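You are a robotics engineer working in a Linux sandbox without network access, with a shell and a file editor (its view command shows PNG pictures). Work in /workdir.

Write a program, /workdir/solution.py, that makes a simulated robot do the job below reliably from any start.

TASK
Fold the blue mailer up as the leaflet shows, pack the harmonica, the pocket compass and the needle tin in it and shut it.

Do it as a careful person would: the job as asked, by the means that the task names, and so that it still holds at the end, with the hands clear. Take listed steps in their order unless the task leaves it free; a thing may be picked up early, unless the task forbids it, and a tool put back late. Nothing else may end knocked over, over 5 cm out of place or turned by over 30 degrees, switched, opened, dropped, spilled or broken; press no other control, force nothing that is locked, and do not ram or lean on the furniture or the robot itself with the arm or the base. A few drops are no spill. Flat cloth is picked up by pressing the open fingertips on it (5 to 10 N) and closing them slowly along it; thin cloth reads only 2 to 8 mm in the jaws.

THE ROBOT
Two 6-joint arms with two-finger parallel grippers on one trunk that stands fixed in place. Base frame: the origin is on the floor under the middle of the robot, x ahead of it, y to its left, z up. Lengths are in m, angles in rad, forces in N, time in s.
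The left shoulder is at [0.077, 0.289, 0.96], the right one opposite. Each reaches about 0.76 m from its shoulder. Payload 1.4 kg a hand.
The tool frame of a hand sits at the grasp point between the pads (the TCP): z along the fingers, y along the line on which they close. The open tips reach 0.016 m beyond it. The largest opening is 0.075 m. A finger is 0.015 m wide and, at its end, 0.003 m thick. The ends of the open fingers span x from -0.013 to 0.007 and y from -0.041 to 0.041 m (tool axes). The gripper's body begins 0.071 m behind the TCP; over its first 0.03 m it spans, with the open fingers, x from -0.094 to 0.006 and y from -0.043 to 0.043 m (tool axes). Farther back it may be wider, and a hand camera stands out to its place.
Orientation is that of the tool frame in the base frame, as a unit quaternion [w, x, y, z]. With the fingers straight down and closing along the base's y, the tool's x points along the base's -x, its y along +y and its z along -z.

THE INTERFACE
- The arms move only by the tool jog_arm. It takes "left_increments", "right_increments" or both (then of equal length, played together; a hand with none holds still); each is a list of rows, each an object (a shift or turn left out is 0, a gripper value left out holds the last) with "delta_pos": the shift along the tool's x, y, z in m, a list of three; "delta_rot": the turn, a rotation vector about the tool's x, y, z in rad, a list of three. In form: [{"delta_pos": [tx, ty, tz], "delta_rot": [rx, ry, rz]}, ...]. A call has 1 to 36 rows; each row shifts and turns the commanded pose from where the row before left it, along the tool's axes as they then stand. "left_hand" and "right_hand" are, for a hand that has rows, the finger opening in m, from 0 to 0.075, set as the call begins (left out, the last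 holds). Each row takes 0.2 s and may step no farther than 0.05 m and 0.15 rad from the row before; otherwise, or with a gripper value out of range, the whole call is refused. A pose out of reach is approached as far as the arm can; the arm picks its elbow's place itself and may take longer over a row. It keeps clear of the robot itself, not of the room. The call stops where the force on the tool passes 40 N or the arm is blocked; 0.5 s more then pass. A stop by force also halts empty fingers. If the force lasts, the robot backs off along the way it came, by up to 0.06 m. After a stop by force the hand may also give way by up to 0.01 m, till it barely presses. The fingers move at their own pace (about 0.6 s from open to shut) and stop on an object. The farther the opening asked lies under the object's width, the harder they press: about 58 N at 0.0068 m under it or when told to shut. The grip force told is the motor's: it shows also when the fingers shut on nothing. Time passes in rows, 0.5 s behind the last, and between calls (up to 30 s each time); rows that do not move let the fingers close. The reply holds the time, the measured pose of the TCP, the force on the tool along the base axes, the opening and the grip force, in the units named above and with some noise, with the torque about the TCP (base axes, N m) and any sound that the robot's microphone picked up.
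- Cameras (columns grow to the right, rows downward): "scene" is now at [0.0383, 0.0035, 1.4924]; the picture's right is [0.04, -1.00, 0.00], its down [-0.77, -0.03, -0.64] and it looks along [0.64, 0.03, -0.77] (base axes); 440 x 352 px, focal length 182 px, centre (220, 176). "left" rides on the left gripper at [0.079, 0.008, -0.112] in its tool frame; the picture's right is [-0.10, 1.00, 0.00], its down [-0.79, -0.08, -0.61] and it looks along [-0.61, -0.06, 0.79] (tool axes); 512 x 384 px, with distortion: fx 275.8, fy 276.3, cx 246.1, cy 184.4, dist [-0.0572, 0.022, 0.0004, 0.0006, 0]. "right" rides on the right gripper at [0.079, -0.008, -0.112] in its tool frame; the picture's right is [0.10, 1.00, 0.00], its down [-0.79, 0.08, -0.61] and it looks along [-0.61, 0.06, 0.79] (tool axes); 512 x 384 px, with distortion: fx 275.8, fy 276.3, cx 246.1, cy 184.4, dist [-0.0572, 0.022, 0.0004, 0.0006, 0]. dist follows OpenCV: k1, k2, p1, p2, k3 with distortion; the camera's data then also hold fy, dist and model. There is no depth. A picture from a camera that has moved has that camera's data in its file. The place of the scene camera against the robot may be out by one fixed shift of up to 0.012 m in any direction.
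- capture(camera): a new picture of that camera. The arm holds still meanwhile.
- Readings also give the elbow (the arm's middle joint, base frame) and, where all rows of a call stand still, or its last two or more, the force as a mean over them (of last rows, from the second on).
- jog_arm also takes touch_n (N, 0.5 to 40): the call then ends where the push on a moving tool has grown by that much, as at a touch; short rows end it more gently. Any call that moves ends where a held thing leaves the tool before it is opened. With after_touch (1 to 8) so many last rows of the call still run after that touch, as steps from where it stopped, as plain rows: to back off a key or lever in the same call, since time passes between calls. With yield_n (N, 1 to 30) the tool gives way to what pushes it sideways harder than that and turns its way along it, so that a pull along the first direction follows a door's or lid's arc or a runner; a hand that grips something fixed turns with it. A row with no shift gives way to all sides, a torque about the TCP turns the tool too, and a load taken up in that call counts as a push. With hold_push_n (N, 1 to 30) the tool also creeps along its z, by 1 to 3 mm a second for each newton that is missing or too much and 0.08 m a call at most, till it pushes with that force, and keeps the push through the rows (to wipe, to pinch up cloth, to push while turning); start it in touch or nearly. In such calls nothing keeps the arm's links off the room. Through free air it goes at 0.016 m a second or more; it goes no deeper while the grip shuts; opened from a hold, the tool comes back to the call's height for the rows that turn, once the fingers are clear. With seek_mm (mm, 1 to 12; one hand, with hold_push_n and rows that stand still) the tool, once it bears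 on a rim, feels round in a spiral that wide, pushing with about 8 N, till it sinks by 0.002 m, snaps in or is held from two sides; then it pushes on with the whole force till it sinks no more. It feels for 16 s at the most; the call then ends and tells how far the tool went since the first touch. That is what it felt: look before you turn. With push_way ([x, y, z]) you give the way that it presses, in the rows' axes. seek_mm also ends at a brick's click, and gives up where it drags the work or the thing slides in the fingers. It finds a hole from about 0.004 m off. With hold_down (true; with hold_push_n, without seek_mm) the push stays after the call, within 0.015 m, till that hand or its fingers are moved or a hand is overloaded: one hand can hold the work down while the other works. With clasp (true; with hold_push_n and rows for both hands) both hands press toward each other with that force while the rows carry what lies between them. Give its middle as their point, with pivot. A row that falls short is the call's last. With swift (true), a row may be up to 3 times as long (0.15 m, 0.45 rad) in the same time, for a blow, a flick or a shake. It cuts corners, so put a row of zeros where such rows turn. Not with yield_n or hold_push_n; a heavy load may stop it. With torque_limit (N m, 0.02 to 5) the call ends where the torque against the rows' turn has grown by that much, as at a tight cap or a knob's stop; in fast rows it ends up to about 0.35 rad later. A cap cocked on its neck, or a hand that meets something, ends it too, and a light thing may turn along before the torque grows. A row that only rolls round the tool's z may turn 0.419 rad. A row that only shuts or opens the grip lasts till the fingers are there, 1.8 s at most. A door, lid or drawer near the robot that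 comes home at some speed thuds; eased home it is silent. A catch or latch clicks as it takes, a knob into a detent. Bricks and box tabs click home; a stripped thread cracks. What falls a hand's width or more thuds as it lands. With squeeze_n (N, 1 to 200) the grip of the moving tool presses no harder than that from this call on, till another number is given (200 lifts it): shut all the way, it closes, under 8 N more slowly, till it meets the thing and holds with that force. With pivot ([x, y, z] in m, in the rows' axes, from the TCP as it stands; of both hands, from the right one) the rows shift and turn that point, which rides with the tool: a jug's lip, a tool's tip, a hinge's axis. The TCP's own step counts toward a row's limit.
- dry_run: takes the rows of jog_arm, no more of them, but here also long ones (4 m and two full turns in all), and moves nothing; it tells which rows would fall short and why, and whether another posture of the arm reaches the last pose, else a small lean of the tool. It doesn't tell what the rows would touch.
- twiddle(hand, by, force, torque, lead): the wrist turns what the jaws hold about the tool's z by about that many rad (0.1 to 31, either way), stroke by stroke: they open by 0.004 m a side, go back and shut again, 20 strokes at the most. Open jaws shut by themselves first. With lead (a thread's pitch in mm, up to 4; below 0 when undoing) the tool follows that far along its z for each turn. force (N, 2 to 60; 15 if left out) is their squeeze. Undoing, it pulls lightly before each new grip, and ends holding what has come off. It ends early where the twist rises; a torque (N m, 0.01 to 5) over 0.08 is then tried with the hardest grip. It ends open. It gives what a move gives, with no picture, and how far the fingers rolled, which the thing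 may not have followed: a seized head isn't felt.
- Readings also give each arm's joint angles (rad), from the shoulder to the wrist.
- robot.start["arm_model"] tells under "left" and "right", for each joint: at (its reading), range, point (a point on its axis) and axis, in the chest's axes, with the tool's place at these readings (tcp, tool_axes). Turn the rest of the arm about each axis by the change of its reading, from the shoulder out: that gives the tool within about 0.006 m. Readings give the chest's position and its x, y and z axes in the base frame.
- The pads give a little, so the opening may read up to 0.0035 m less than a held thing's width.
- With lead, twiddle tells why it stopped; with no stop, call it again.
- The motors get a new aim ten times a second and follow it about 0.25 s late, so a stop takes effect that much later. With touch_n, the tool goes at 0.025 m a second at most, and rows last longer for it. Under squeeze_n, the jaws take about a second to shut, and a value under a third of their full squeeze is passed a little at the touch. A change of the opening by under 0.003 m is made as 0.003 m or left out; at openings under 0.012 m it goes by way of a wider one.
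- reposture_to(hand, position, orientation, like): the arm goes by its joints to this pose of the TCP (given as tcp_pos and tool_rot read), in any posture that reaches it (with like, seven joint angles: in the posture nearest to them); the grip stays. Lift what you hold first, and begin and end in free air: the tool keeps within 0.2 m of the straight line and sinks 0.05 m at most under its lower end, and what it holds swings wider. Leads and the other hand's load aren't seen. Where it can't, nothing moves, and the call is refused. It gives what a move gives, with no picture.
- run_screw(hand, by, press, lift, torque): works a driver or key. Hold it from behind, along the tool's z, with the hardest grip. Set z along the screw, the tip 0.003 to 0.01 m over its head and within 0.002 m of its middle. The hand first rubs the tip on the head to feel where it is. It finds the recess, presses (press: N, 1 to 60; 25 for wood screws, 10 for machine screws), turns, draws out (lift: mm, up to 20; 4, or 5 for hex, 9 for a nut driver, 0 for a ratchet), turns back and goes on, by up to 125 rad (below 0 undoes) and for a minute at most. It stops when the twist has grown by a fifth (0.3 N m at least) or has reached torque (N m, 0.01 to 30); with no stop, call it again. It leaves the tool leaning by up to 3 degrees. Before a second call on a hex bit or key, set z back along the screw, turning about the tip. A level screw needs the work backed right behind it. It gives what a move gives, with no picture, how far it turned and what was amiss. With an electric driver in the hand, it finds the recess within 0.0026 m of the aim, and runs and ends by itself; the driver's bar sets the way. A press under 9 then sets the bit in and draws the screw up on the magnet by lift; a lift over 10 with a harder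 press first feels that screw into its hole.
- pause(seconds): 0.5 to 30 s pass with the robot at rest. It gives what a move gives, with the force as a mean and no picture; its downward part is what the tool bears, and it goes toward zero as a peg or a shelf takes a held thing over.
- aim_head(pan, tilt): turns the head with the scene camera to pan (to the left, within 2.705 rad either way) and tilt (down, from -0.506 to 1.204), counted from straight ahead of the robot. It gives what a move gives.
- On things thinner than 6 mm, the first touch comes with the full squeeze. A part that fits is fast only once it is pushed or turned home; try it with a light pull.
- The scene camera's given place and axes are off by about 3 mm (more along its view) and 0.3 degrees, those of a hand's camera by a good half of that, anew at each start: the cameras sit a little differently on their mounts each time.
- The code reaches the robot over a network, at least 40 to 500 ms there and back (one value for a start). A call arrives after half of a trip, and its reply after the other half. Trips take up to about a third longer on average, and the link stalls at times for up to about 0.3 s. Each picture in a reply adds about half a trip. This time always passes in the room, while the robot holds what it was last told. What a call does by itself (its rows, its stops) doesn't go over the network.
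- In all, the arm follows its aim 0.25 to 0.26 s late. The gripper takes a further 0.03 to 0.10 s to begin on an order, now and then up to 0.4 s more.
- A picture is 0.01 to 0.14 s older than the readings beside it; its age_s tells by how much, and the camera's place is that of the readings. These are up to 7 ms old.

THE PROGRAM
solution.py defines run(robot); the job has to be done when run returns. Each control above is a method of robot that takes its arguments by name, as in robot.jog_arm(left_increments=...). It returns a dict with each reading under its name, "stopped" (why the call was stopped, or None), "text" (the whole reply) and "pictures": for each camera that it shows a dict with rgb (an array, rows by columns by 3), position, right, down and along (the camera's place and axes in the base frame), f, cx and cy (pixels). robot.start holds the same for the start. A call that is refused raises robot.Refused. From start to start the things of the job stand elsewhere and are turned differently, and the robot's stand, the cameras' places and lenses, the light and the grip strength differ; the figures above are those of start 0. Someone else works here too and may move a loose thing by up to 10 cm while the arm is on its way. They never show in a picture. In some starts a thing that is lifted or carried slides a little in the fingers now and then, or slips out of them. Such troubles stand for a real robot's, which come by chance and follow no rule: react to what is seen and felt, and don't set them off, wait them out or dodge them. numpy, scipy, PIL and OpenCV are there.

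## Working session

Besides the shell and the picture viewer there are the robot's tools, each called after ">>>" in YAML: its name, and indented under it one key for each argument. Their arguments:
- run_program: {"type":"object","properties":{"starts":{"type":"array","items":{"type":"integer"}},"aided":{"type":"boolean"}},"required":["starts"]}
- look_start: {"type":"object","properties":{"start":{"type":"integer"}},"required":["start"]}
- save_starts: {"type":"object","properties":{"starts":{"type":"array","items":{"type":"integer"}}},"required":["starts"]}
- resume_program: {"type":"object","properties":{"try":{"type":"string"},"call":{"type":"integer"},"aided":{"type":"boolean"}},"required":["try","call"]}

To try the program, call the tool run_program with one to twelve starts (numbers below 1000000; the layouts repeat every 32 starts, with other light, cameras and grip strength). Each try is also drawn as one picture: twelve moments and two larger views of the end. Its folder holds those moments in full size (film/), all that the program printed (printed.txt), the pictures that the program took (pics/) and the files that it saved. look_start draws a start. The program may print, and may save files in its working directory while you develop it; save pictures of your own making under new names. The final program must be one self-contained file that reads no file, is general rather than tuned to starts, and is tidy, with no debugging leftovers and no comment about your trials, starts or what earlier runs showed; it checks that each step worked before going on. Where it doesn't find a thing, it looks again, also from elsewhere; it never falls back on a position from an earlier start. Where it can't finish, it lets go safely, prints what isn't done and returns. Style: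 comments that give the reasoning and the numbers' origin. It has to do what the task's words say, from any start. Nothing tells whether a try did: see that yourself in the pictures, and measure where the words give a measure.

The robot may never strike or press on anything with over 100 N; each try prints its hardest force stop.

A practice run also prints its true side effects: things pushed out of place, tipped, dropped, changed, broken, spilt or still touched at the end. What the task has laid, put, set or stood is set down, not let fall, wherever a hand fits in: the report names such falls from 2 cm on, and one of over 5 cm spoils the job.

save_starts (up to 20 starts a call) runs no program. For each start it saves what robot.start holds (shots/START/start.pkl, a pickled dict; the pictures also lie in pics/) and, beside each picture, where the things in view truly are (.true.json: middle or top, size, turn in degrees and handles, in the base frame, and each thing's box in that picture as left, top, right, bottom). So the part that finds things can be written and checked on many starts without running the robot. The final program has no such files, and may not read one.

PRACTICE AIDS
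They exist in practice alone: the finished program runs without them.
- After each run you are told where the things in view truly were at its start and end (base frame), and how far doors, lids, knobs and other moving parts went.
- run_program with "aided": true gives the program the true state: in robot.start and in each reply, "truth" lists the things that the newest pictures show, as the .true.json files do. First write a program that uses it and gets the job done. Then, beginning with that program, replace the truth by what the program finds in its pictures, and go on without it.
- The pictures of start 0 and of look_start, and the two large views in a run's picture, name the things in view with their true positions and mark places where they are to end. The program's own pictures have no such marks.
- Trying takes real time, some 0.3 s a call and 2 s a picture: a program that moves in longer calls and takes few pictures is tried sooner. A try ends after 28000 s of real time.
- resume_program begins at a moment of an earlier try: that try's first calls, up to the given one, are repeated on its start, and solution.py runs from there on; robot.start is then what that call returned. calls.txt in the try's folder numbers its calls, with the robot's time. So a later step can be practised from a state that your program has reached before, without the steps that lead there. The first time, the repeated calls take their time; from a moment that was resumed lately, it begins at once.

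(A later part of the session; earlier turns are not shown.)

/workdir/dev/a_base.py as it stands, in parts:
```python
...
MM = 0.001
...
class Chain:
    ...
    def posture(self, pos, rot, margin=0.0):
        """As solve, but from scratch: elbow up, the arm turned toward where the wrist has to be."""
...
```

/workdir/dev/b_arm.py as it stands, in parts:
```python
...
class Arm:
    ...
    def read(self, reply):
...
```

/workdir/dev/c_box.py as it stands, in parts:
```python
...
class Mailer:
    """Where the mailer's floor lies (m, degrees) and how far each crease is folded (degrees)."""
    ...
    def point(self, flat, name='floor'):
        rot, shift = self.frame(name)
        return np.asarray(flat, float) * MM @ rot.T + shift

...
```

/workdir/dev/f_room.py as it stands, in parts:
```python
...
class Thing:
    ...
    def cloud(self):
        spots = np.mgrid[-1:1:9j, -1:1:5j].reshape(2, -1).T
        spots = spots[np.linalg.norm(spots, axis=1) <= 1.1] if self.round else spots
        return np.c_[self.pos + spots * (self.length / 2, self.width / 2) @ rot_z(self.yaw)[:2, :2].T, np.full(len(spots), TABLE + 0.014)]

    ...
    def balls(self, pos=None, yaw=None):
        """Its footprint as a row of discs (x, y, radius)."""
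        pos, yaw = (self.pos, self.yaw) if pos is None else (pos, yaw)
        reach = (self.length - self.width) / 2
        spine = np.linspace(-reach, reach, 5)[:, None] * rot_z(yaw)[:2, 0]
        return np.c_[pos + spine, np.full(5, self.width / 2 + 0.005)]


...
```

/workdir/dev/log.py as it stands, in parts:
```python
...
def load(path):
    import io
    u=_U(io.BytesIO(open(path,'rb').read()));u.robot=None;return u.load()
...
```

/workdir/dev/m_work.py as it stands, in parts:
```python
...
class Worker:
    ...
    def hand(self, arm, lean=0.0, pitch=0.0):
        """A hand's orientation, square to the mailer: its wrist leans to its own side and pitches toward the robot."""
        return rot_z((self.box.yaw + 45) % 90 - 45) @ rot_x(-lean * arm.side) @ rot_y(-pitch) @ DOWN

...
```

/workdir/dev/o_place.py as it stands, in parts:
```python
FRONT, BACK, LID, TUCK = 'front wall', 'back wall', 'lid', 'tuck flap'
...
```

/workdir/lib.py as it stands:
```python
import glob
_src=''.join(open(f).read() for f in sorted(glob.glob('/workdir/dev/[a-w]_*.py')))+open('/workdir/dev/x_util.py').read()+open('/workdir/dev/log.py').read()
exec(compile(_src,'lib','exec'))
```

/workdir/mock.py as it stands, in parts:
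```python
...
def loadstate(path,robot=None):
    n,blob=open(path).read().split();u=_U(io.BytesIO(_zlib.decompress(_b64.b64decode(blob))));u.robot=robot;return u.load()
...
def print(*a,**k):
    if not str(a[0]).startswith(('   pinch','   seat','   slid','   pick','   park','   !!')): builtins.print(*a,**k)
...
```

```bash
cd /workdir && cat > q4.py <<'EOF'
exec(open('mock.py').read().split("if __name__")[0])
for f in open('lay.txt').read().split():
    J=loadstate(f);t=J.table;arm=J.right;tree=cKDTree(t.cloud);out=[]
    for x in (max(0.42,t.edge+0.08),0.40):
      J.box=Mailer(x,0.05,0,{FRONT:90,BACK:90})
      for lean,pitch,o,back in ((55,-4,30,.03),(55,-4,15,.03),(55,-4,0,0)):
        rot=J.hand(arm,lean,pitch);pos=J.box.point((53+o,0,48))-back*rot[:,2]
        b=arm.balls(arm.posture(pos,rot,np.array((5,0,13))*MM),0);d,i=tree.query(b[:,:3]);d=d-b[:,3];k=d.argmin()
        out.append('%3.0f'%(d[k]*1e3))
    print(f[5:16],'edge %.3f'%t.edge,*out,'ball',k,(b[k]*1e3).round(),'obst',(t.cloud[i[k]]*1e3).round())
EOF
python3 q4.py; grep -n "leaflet" -r shots/4/*.true.json | head -2 | cut -c1-300; python3 - <<'EOF'
import json,glob
for k in (4,9,26,0):
    for f in glob.glob('/workdir/shots/%d/*scene*.true.json'%k)+glob.glob('/workdir/shots/%d/pics/*scene*.true.json'%k):
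        d=json.load(open(f));d=d if isinstance(d,list) else d.get('things',d)
        print(k,[ (t['name'],t.get('centre'),t.get('size')) for t in d if 'mailer' not in t['name']])
EOF
```

```text
076_start32 edge 0.280  87 102 115 107 121 136 ball 45 [549. -77. 906.  36.] obst [720. -65. 900.]
076_start33 edge 0.250  85 100 116 105 120 137 ball 45 [547. -79. 906.  36.] obst [720. -80. 900.]
078_start34 edge 0.240  77  93 111  98 113 132 ball 45 [548. -78. 905.  36.] obst [715. -75. 900.]
076_start35 edge 0.285  98 114 132 119 134 153 ball 45 [547. -78. 905.  36.] obst [735. -80. 900.]
083_start36 edge 0.185  -1  13  27  18  33  47 ball 45 [547. -77. 905.  36.] obst [630. -70. 900.]
078_start37 edge 0.235  67  83 101  88 103 122 ball 45 [548. -78. 906.  36.] obst [705. -75. 900.]
076_start38 edge 0.285 118 134 152 139 154 173 ball 45 [546. -78. 905.  36.] obst [755. -75. 900.]
083_start39 edge 0.235  39  54  74  59  74  94 ball 45 [547. -78. 905.  36.] obst [ 675. -100.  900.]
083_start40 edge 0.235  56  71  83  76  91 103 ball 45 [547. -76. 905.  36.] obst [685. -60. 900.]
078_start41 edge 0.235 -10   4  25   9  22  45 ball 45 [547. -78. 906.  36.] obst [ 625. -100.  900.]
083_start42 edge 0.240  66  81  98  87 102 118 ball 45 [549. -77. 906.  36.] obst [700. -50. 900.]
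083_start43 edge 0.240  36  51  70  56  72  90 ball 45 [549. -76. 905.  36.] obst [675. -85. 900.]
078_start44 edge 0.335 152 167 186 172 187 207 ball 45 [548. -76. 907.  36.] obst [790. -90. 900.]
078_start45 edge 0.290  98 113 126 118 132 146 ball 45 [549. -77. 905.  36.] obst [730. -60. 900.]
083_start46 edge 0.335 110 125 149 130 145 169 ball 45 [547. -79. 906.  36.] obst [ 745. -130.  900.]
078_start47 edge 0.240  58  73  90  78  93 111 ball 45 [549. -76. 905.  36.] obst [695. -70. 900.]
078_start48 edge 0.245  71  86 102  91 106 123 ball 45 [547. -78. 904.  36.] obst [705. -80. 900.]
083_start49 edge 0.285  44  58  85  63  77 104 ball 45 [548. -77. 905.  36.] obst [ 675. -135.  900.]
083_start50 edge 0.340 141 156 172 161 176 192 ball 45 [547. -76. 905.  36.] obst [775. -70. 900.]
083_start51 edge 0.240  38  53  71  58  73  92 ball 45 [547. -77. 906.  36.] obst [675. -70. 900.]
078_start52 edge 0.290  76  91 112  96 110 132 ball 45 [548. -77. 906.  36.] obst [ 715. -100.  900.]
083_start53 edge 0.245  57  72  91  78  93 112 ball 45 [548. -77. 905.  36.] obst [695. -70. 900.]
078_start54 edge 0.330 135 150 173 155 170 193 ball 45 [547. -77. 906.  36.] obst [ 775. -105.  900.]
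083_start55 edge 0.290 105 120 143 125 140 163 ball 45 [547. -77. 907.  36.] obst [ 740. -125.  900.]
078_start56 edge 0.290 117 131 144 136 151 164 ball 45 [546. -79. 907.  36.] obst [745. -55. 900.]
078_start57 edge 0.335 165 180 193 185 200 213 ball 45 [547. -77. 906.  36.] obst [785.  -5. 900.]
083_start58 edge 0.190  13  27  42  32  46  63 ball 45 [547. -77. 905.  36.] obst [645. -70. 900.]
078_start60 edge 0.290 122 137 155 142 157 176 ball 45 [548. -77. 905.  36.] obst [760. -80. 900.]
4 [('harmonica', [0.415, -0.311, 0.748], [0.1, 0.027, 0.017]), ('pocket compass', [0.562, -0.34, 0.748], [0.048, 0.054, 0.016]), ('needle tin', [0.265, 0.284, 0.748], [0.048, 0.036, 0.016])]
9 [('harmonica', [0.458, -0.251, 0.748], [0.1, 0.027, 0.017]), ('pocket compass', [0.449, -0.14, 0.748], [0.048, 0.054, 0.016]), ('needle tin', [0.356, 0.363, 0.748], [0.048, 0.036, 0.016])]
26 [('harmonica', [0.417, -0.311, 0.748], [0.1, 0.027, 0.017]), ('pocket compass', [0.513, -0.225, 0.748], [0.048, 0.054, 0.016]), ('needle tin', [0.251, 0.203, 0.748], [0.048, 0.036, 0.016]), ('copper shield can', [0.305, -0.62, 0.773], [0.049, 0.049, 0.066])]
0 [('harmonica', [0.457, -0.278, 0.748], [0.1, 0.027, 0.017]), ('pocket compass', [0.553, -0.219, 0.748], [0.048, 0.054, 0.016]), ('needle tin', [0.441, 0.24, 0.748], [0.048, 0.036, 0.016]), ('copper shield can', [0.405, -0.57, 0.773], [0.049, 0.049, 0.066])]grep: shots/4/*.true.json: No such file or directory
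```

View /workdir/runs/083_start36/film.png

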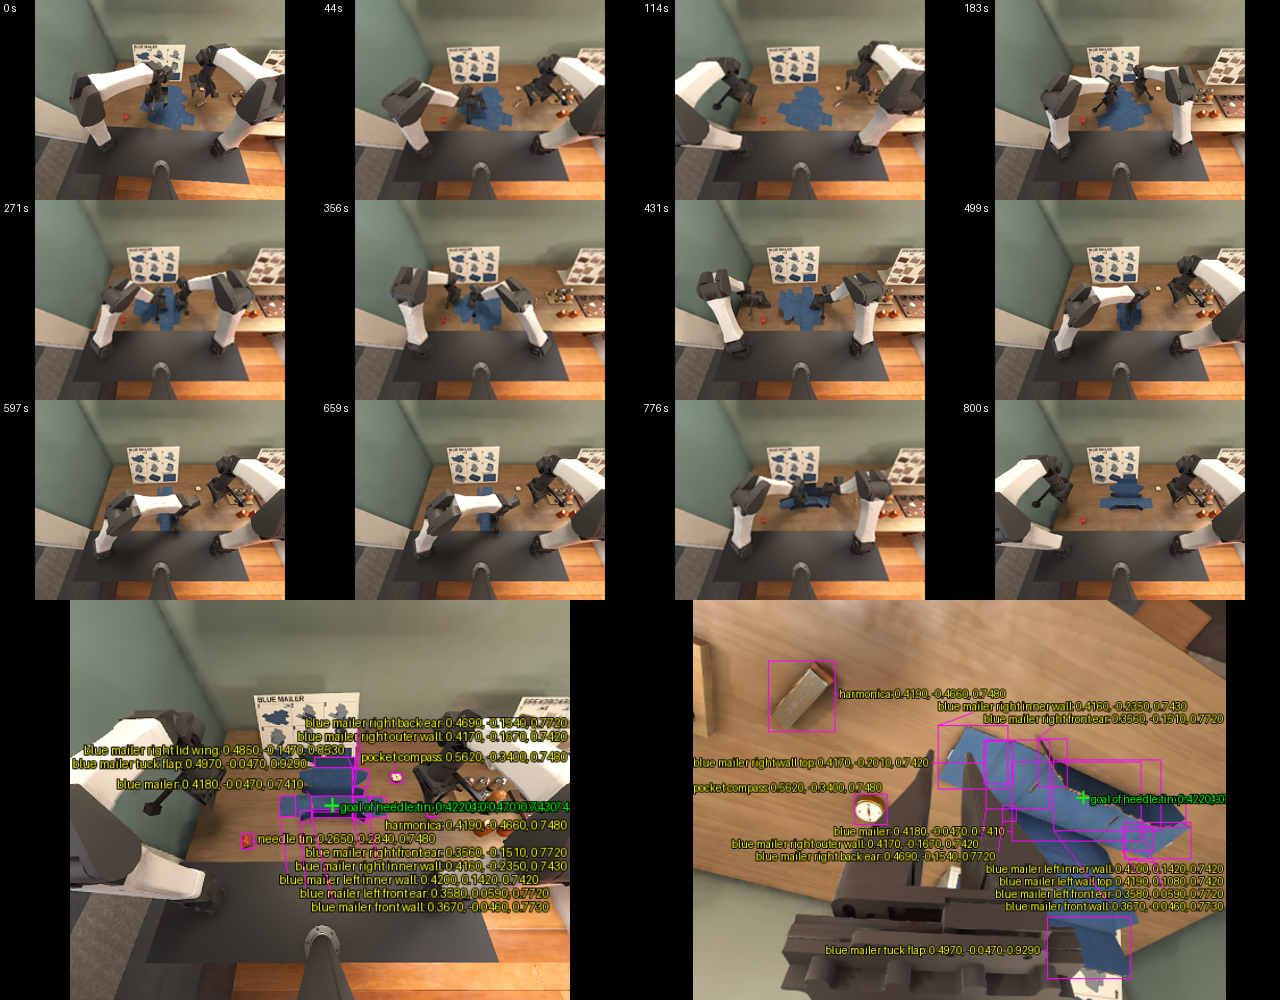

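```bash
cd /workdir; ls; ls dev; wc -l dev/*; cat mk.sh; cat lay.txt | head -40
```

```text
__pycache__
cal1.py
cal2.py
cal3.py
cal4.py
det.py
det2.py
dev
flat1.py
flat2.py
fm.sh
geo.py
inb.py
inh.py
it1.py
it2.py
it3.py
kin.py
kp.py
last.sh
lay.txt
lib.py
look58.py
m1.py
m2.py
m3.py
m4.py
m5.py
mk.sh
mock.py
mock_all.txt
mont.py
nt.sh
off.py
old
ov.py
p1.py
p2.py
p3.py
p4.py
p5.py
pics
plan.py
q1.py
q2.py
q3.py
q4.py
r1.py
reach.py
rect.py
room.py
runs
shots
slot.py
solution.py
st.py
st2.py
start0
sv.py
t1.py
t2.py
tab.py
top.py
v
wing.py
a_base.py
b_arm.py
c_box.py
d_see.py
e1.py
e2.py
e3.py
e4.py
e5.py
f_room.py
log.py
m_work.py
n_pack.py
o_place.py
p_fold.py
q_job.py
x_util.py
   134 dev/a_base.py
   281 dev/b_arm.py
   116 dev/c_box.py
   330 dev/d_see.py
    12 dev/e1.py
    10 dev/e2.py
     6 dev/e3.py
    13 dev/e4.py
    23 dev/e5.py
   160 dev/f_room.py
    77 dev/log.py
   204 dev/m_work.py
   226 dev/n_pack.py
   110 dev/o_place.py
   414 dev/p_fold.py
   190 dev/q_job.py
    94 dev/x_util.py
  2400 total
#!/bin/bash
# usage: mk.sh experiment [state files]
cd /workdir; e=$1; shift
(cat dev/[a-w]_*.py dev/x_util.py dev/$e.py; echo "RESUME = ["; for f in "$@"; do echo "'$(cat $f)',"; done; echo "]"; cat dev/log.py) > solution.py; python3 -m py_compile solution.py
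for f in "$@"; do echo "resume $(dirname $f) call $(cut -d' ' -f1 $f)"; done
runs/076_start32/state_lay_out.txt
runs/076_start33/state_lay_out.txt
runs/078_start34/state_lay_out.txt
runs/076_start35/state_lay_out.txt
runs/083_start36/state_lay_out.txt
runs/078_start37/state_lay_out.txt
runs/076_start38/state_lay_out.txt
runs/083_start39/state_lay_out.txt
runs/083_start40/state_lay_out.txt
runs/078_start41/state_lay_out.txt
runs/083_start42/state_lay_out.txt
runs/083_start43/state_lay_out.txt
runs/078_start44/state_lay_out.txt
runs/078_start45/state_lay_out.txt
runs/083_start46/state_lay_out.txt
runs/078_start47/state_lay_out.txt
runs/078_start48/state_lay_out.txt
runs/083_start49/state_lay_out.txt
runs/083_start50/state_lay_out.txt
runs/083_start51/state_lay_out.txt
runs/078_start52/state_lay_out.txt
runs/083_start53/state_lay_out.txt
runs/078_start54/state_lay_out.txt
runs/083_start55/state_lay_out.txt
runs/078_start56/state_lay_out.txt
runs/078_start57/state_lay_out.txt
runs/083_start58/state_lay_out.txt
runs/078_start60/state_lay_out.txt
```

```bash
cd /workdir; cat dev/a_base.py dev/b_arm.py
```

```text
import contextlib
import copy
import functools
import re

import numpy as np
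import cv2
from scipy.ndimage import map_coordinates
from scipy.spatial import cKDTree
from scipy.spatial.transform import Rotation

MM = 0.001
DEG = np.pi / 180
UP = np.array([0.0, 0.0, 1.0])
DOWN = np.diag([-1.0, 1.0, -1.0])   # fingers down, the hand's camera toward the robot
TABLE = 0.74


class Trouble(Exception):
    """A step has failed."""


def turn(axis, angle):
    """Rotation matrix about a unit axis (Rodrigues)."""
    x, y, z = axis
    k = np.array([[0, -z, y], [z, 0, -x], [-y, x, 0]])
    return np.eye(3) + np.sin(angle) * k + (1 - np.cos(angle)) * k @ k


def rot_x(deg):
    return turn((1, 0, 0), deg * DEG)


def rot_y(deg):
    return turn((0, 1, 0), deg * DEG)


def rot_z(deg):
    return turn((0, 0, 1), deg * DEG)


def rot_of(vec):
    angle = np.linalg.norm(vec)
    return turn(vec / angle, angle) if angle > 1e-12 else np.eye(3)


def vec_of(rot):
    if np.trace(rot) > 2.9999:
        return np.array([rot[2, 1] - rot[1, 2], rot[0, 2] - rot[2, 0], rot[1, 0] - rot[0, 1]]) / 2
    return cv2.Rodrigues(np.ascontiguousarray(rot))[0].ravel()


def rot_of_quat(q):
    return Rotation.from_quat([q[1], q[2], q[3], q[0]]).as_matrix()


def unit(v):
    v = np.asarray(v, float)
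    return v / np.linalg.norm(v, axis=-1, keepdims=True)


def six(v):
    return np.r_[v, np.zeros(6 - len(v))]


def wrap(deg):
    return (deg + 180) % 360 - 180


def cross(a, b):
    return a[..., [1, 2, 0]] * b[..., [2, 0, 1]] - a[..., [2, 0, 1]] * b[..., [1, 2, 0]]


class Chain:
    """Kinematics of one arm from robot.start['arm_model']."""
    MOVING = [0, 1, 3, 4, 5, 6]   # the third of the seven listed joints has no range

    def __init__(self, start, hand):
        model = start['arm_model'][hand]
        chest = np.array(start['chest position'])
        self.at = np.array(model['at'])[self.MOVING]
        self.low, self.high = np.array(model['range'])[self.MOVING].T
        self.point = np.array(model['point'])[self.MOVING] + chest
        self.axis = unit(np.array(model['axis'])[self.MOVING])
        self.tcp = np.array(model['tcp']) + chest
        self.rot = Rotation.from_matrix(np.array(model['tool_axes']).T).as_matrix()

    def corrected(self, error):
        """The same arm with its joints' zeros off by error[:6], its foot shifted by error[6:9] and tilted by the rest."""
        twin, tilt, foot = copy.copy(self), rot_of(error[9:]), self.point[0]
        twin.at = self.at - error[:6]
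        twin.point, twin.tcp = ((p - foot) @ tilt.T + foot + error[6:9] for p in (self.point, self.tcp))
        twin.axis, twin.rot = self.axis @ tilt.T, tilt @ self.rot
        return twin

    def links(self, q):
        rot, shift, points, axes = np.eye(3), np.zeros(3), [], []
        for point, axis, angle in zip(self.point, self.axis, q - self.at):
            points.append(rot @ point + shift)
            axes.append(rot @ axis)
            step = turn(axis, angle)
            shift = shift + rot @ (point - step @ point)
            rot = rot @ step
        return rot @ self.tcp + shift, rot @ self.rot, np.array(points), np.array(axes)

    def pose(self, q):
        return self.links(q)[:2]

    def jacobian(self, q, tip=np.zeros(3)):
        """How a point of the tool shifts, and the tool turns, with each joint."""
        pos, rot, points, axes = self.links(q)
        return np.vstack([cross(axes, pos + rot @ tip - points).T, axes.T])

    def solve(self, pos, rot, q, margin=0.0, rounds=30):
        """Joint angles for a pose, from q on, and the miss in m (a turn counts 0.2 m a rad)."""
        for _ in range(rounds):
            p, r, points, axes = self.links(q)
            miss = np.r_[pos - p, 0.2 * vec_of(rot @ r.T)]
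            if np.linalg.norm(miss) < 5e-5:
                break
            jac = np.vstack([cross(axes, p - points).T, 0.2 * axes.T])
            step = np.linalg.solve(jac.T @ jac + 5e-5 * np.eye(6), jac.T @ miss)
            step *= min(1.0, 0.5 / np.abs(step).max())
            q = np.clip(q + step, self.low + margin, self.high - margin)
        return q, np.linalg.norm(miss)

    def posture(self, pos, rot, margin=0.0):
        """As solve, but from scratch: elbow up, the arm turned toward where the wrist has to be."""
        wrist = pos + rot @ np.array([-0.044, 0.0, -0.166]) - self.point[0]
        q = np.array([np.arctan2(wrist[1], wrist[0]) * self.axis[0, 2], 0.6, 1.7, 0.7, np.pi / 2, 0.0])
        _, r, _, axes = self.links(q)
        spin = vec_of(rot @ r.T)
        q[5] = np.clip(spin @ axes[5], self.low[5], self.high[5])
        return self.solve(pos, rot, q, margin)


@functools.lru_cache(64)
def hand_balls(opening, side):
    """The hand as balls (x, y, z, radius in m, tool axes): fingers, slide, motors, camera on its rod."""
    balls = []
    for y in (-1, 1):
        for x, z, r in ((1, 11, 3), (-2, 2, 5), (-12, -6, 4), (-2, -12, 7), (-24, -17, 6), (-4, -28, 9), (-20, -32, 9),
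                        (-38, -33, 8), (-5, -48, 11), (-28, -50, 11), (-50, -50, 11), (-70, -54, 11), (-85, -58, 10)):
            balls.append((x, y * (opening / MM / 2 + r * 0.9), z, r))
        balls.append((-4, y * (opening / MM / 2 + 19), -59, 9))
        balls += [(x, 32 * y, -76, 15) for x in (-16, -44, -72)]
    balls += [(-12, 0, -76, 16), (-76, 0, -76, 16)] + [(-44, 0, z, 32) for z in (-95, -125, -155, -185)]
    balls += [(x, 6 * side, -122, 8) for x in (0, 20, 40, 60)] + [(89, 9 * side, -125, 23)]
    return np.array(balls) * MM


def room_between(a, b):
    return (np.linalg.norm(a[:, None, :3] - b[None, :, :3], axis=2) - a[:, None, 3] - b[None, :, 3]).min()


class Arm:
    """One arm: what it reads, what it was told, and how both differ from where it truly is."""
    STIFFNESS = np.array([80.0, 80.0, 80.0, 10.0, 10.0, 10.0])      # N m / rad
    FRICTION = np.array([0.25, 1.25, 0.7, 0.6, 0.6, 0.55]) * DEG
    load = np.zeros((0, 4))   # what the hand carries, as balls
    PLAY = np.array([0.13, 0.05, 0.0, 0.02, 0.05, 0.08]) * DEG

    def __init__(self, start, hand):
        self.hand = hand
        self.side = 1 if hand == 'left' else -1
        self.nominal = Chain(start, hand)
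        self.correct(np.zeros(12))
        self.q_told = np.array(start[hand + '_joint angles'])[Chain.MOVING]
        self.read(start)
        self.band = np.array([-self.FRICTION, self.FRICTION])
        self.opening = self.gap
        self.anchor()
        self.relax()

    def correct(self, error):
        self.error, self.chain = error, self.nominal.corrected(error)

    def angles(self, pos, rot, near):
        """The links' angles from a pose as read: each trails its motor by the gear's play."""
        q = self.nominal.solve(pos, rot, near, rounds=4)[0]
        return q - self.PLAY * np.tanh((self.q_told - q) / (0.1 * DEG))

    def read(self, reply):
        q = np.array(reply[self.hand + '_joint angles'])[Chain.MOVING]
        self.read_pos = np.array(reply[self.hand + '_tcp_pos'])
        self.read_rot = rot_of_quat(reply[self.hand + '_tool_rot'])
        self.q = self.angles(self.read_pos, self.read_rot, q)
        self.gap = reply[self.hand + '_finger_gap']
        self.force = np.array(reply[self.hand + '_ft_force'])
        self.grip = reply[self.hand + '_gripper_force']

    def anchor(self):
        """At the start and after a stop, the commanded pose is the measured one."""
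        self.told = self.read_pos.copy(), self.read_rot.copy()
        self.q_told = self.q.copy()

    def relax(self):
        """Aim at where the arm is, and push no more."""
        self.q_aim = self.q.copy()
        self.lead = np.zeros(6)
        self.push = np.zeros(6)
        self.tip = np.zeros(3)

    def pose(self, q=None, tip=np.zeros(3)):
        pos, rot = self.chain.pose(self.q if q is None else q)
        return pos + rot @ tip, rot

    def lag(self):
        """Shift and turn that would take the working point from where it is to where it is aimed."""
        (pos, rot), (aim_pos, aim_rot) = self.pose(tip=self.tip), self.pose(self.q_aim, self.tip)
        return np.r_[aim_pos - pos, vec_of(aim_rot @ rot.T)]

    def lacking(self, *ways):
        """The further push along these ways (unit shifts or turns) that would make up the lag along them."""
        ways = np.array([np.r_[way, np.zeros(6 - len(way))] for way in ways])
        jac = ways @ self.chain.jacobian(self.q, self.tip)
        return np.linalg.solve(jac / self.STIFFNESS @ jac.T, ways @ self.lag())

    def balls(self, q=None, opening=None, loaded=True):
        """The hand, wrist and forearm as balls in the base frame."""
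        pos, rot, points, _ = self.chain.links(self.q_aim if q is None else q)
        hand = np.vstack([hand_balls(self.opening if opening is None else opening, self.side), self.load[:None if loaded else 0]])
        hand[:, :3] = hand[:, :3] @ rot.T + pos
        links = [np.r_[points[4], 0.036], np.r_[points[3], 0.042]]
        links += [np.r_[points[3] + s * (points[2] - points[3]), 0.045] for s in (0.25, 0.5)]
        return np.vstack([hand, links])

    def posture(self, pos, rot, tip=np.zeros(3), near=None):
        """Joint readings that put a point of the tool at a true pose."""
        tcp = pos - rot @ tip
        q, miss = self.chain.posture(tcp, rot) if near is None else self.chain.solve(tcp, rot, near)
        if miss > 2 * MM:
            raise Trouble('the %s hand cannot reach %s (%.0f mm)' % (self.hand, np.round(pos, 3), miss / MM))
        return q

    def reaches(self, pos, rot, tip=(0, 0, 0)):
        """The posture for a pose in a list, or an empty list where it is out of reach or within 3 degrees of a limit."""
        q, miss = self.chain.posture(pos - rot @ np.array(tip) * MM, rot, margin=3 * DEG)
        return [q] if miss < MM else []

    def between(self, postures):
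        """Postures from one to the next, a row apart (well under a row's 0.05 m and 0.15 rad)."""
        path = []
        for a, b in zip(postures, postures[1:]):
            speeds = np.array([self.chain.jacobian(a + s * (b - a)) @ (b - a) for s in (0, 0.5, 1)])
            rows = max(np.linalg.norm(speeds[:, :3], axis=1).max() / 0.03, np.linalg.norm(speeds[:, 3:], axis=1).max() / 0.11)
            path += list(np.linspace(a, b, int(rows) + 2)[1:])
        return path

    def learn(self, before):
        """A joint that has just slid in free air rests at the edge of its friction: note how far that lags."""
        moved, lag = self.q - before, self.wanted() - self.q
        for j in np.nonzero(np.abs(moved) > 0.12 * DEG)[0]:
            self.band[int(moved[j] > 0), j] = lag[j]
        half = np.clip((self.band[1] - self.band[0]) / 2, 0.5 * self.FRICTION, 2 * self.FRICTION)
        self.band = self.band.mean(0) + np.array([-half, half])

    def wanted(self):
        torque = self.chain.jacobian(self.q_aim, self.tip).T @ self.push
        return np.clip(self.q_aim + self.lead + torque / self.STIFFNESS, self.chain.low + 0.01, self.chain.high - 0.01)

    def row(self):
        self.q_told = self.wanted()
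        pos, rot = self.nominal.pose(self.q_told)
        old_pos, old_rot = self.told
        shift, spin = old_rot.T @ (pos - old_pos), vec_of(old_rot.T @ rot)
        part = min(1.0, 0.049 / max(np.linalg.norm(shift), 1e-9), 0.148 / max(np.linalg.norm(spin), 1e-9))
        shift, spin = shift * part, spin * part
        self.told = old_pos + old_rot @ shift, old_rot @ rot_of(spin)
        return {'delta_pos': shift.tolist(), 'delta_rot': spin.tolist()}

    def step(self, q, push, tip):
        self.lead = np.clip(self.lead + 6 * (q - self.q_aim), *self.band)
        self.q_aim, self.push, self.tip = q, push, tip
        return self.row()


class Way:
    """A path for a point of the tool (mm, tool axes), with the push (N, N m) that it is to exert on the way."""

    def __init__(self, arm, tip=(0, 0, 0), speed=0.03):
        self.arm, self.speed = arm, speed
        self.tip = np.array(tip) * MM
        self.q, self.push = arm.q_aim, arm.push
        self.pos, self.rot = arm.pose(self.q, self.tip)
        self.steps = []

    def to(self, pos=None, rot=None, push=None, speed=None, rows=1):
        pos = self.pos if pos is None else np.asarray(pos, float)
        rot = self.rot if rot is None else rot
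        push = self.push if push is None else np.r_[push, np.zeros(6 - len(push))]
        speed = speed or self.speed
        spin = vec_of(self.rot.T @ rot)
        n = int(np.ceil(max(rows, np.linalg.norm(pos - self.pos) / speed, np.linalg.norm(spin) / min(0.11, 10 * speed))))
        for s in np.arange(1, n + 1) / n:
            self.q = self.arm.posture(self.pos + s * (pos - self.pos), self.rot @ rot_of(s * spin), self.tip, self.q)
            self.steps.append((self.q, self.push + s * (push - self.push), self.tip))
        self.pos, self.rot, self.push = pos, rot, push
        return self

    def stay(self, rows):
        self.steps += [(self.q, self.push, self.tip)] * rows
        return self

    def by(self, shift, **more):
        return self.to(self.pos + shift, **more)

    def swing(self, pos, rot):
        return self.through([self.arm.posture(pos, rot, self.tip)])

    def through(self, postures):
        """Through free air by the joints, which can't run into a joint's limit on the way."""
        self.push = np.zeros(6)
        self.steps += [(q, self.push, self.tip) for q in self.arm.between([self.q, *postures])]
        self.q = postures[-1]
        self.pos, self.rot = self.arm.pose(self.q, self.tip)
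        return self


class Body:
    def __init__(self, robot):
        self.robot = robot
        self.left, self.right = self.arms = Arm(robot.start, 'left'), Arm(robot.start, 'right')
        self.heard = ''

    def other(self, arm):
        return self.right if arm is self.left else self.left

    def send(self, rows, openings=None, **options):
        args = {arm.hand + '_increments': r for arm, r in rows.items()}
        for arm, opening in (openings or {}).items():
            args[arm.hand + '_hand'] = arm.opening = float(opening)
        reply = self.reply = self.robot.jog_arm(**args, **options)
        for arm in self.arms:
            arm.read(reply)
        self.heard += ' '.join(re.findall(r'heard: .*', reply['text']))
        for line in reply['text'].split('\n'):
            if not line.startswith(('t:', 'left_', 'right_', 'chest', 'head', 'left joints', 'right joints', 'stops so far')):
                print('   >>', reply['t'], line)
        for arm in rows:
            off = np.linalg.norm(arm.told[0] - arm.read_pos) / MM, np.linalg.norm(vec_of(arm.told[1].T @ arm.read_rot)) / DEG
            if off[0] > 150 or off[1] > 22:
                print('   .. %s ahead %.0f mm %.0f deg' % (arm.hand, *off), np.round((arm.q_told - arm.q) / DEG))
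        if 'out of reach' in reply['text']:
            for arm in rows:
                self.reset(arm, reply)
            raise Trouble('an arm could not follow its path')
        if reply['stopped']:
            for arm in self.arms:
                arm.anchor()
        return reply['stopped']

    def reset(self, arm, reply):
        """After a row has fallen short, the commanded pose is unknown: set it to the measured one."""
        pose = (reply[arm.hand + reading] for reading in ('_tcp_pos', '_tool_rot', '_joint angles'))
        with contextlib.suppress(self.robot.Refused):
            self.robot.reposture_to(hand=arm.hand, **dict(zip(('position', 'orientation', 'like'), pose)))
        arm.anchor()

    def follow(self, *ways, openings=None, **options):
        """Play the ways together. One stop may be a mere jolt in the force reading: both arms then take up their
        aims again. A second one means that something is in the way."""
        count, first, jolts = max(len(way.steps) for way in ways), 0, 0
        while first < count:
            rows, least = {way.arm: [] for way in ways}, 1.0
            for i in range(first, min(first + 36, count)):
                for way in ways:
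                    rows[way.arm].append(way.arm.step(*way.steps[min(i, len(way.steps) - 1)]))
                least = min(least, room_between(self.left.balls(), self.right.balls()))
            if least < 0.015:
                print('   !! hands near: %.0f mm' % (least / MM))
            if least < 0:
                raise Trouble('the hands would meet')
            stopped = self.send(rows, openings, **options)
            if not stopped:
                first, openings = first + 36, None
                continue
            # Card that shifts between the jaws is told as lost, too; that only counts for a thing that is carried.
            jolts += 1 if 'held thing' not in stopped else 2 if any(len(way.arm.load) for way in ways) else 0.3
            if jolts > 1:
                for arm in self.arms:
                    arm.relax()
                raise Trouble(stopped)
            row = re.search(r'row (\d+)', stopped)
            first = min(count - 1, first + max(0, int(row.group(1)) - 2 if row else 0))
            for way in ways:
                way.arm.q_aim, way.arm.push, way.arm.tip = way.steps[min(first, len(way.steps) - 1)]
            self.send({arm: [arm.row() for _ in range(5)] for arm in self.arms})

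    def rest(self, *arms, rows=1, opening=None, **options):
        ways = [Way(arm, arm.tip / MM).stay(rows) for arm in arms]
        self.follow(*ways, openings=None if opening is None else dict.fromkeys(arms, opening), **options)

    def settle(self, *arms, within=1.0 * MM, rounds=4):
        """In free air: nudge each joint across its friction until the hand is where it was aimed."""
        self.rest(*arms)
        for _ in range(rounds):
            before = {}
            for arm in arms:
                lag = arm.lag()
                if np.linalg.norm(lag[:3]) < within and np.linalg.norm(lag[3:]) < 1.2 * DEG:
                    continue
                miss, behind = arm.q_aim - arm.q, arm.wanted() - arm.q
                lever = np.linalg.norm(arm.chain.jacobian(arm.q, arm.tip)[:3], axis=0) + 0.03
                for j in np.nonzero(np.abs(miss) * lever > 0.4 * within)[0]:
                    way = int(miss[j] > 0)
                    if (behind[j] - arm.band[way, j]) * miss[j] > 0:
                        arm.band[way, j] = behind[j]
                    arm.lead[j] = arm.band[way, j]
                before[arm] = arm.q
            if not before:
                break
            self.rest(*before, rows=2)
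            for arm, q in before.items():
                arm.learn(q)
```

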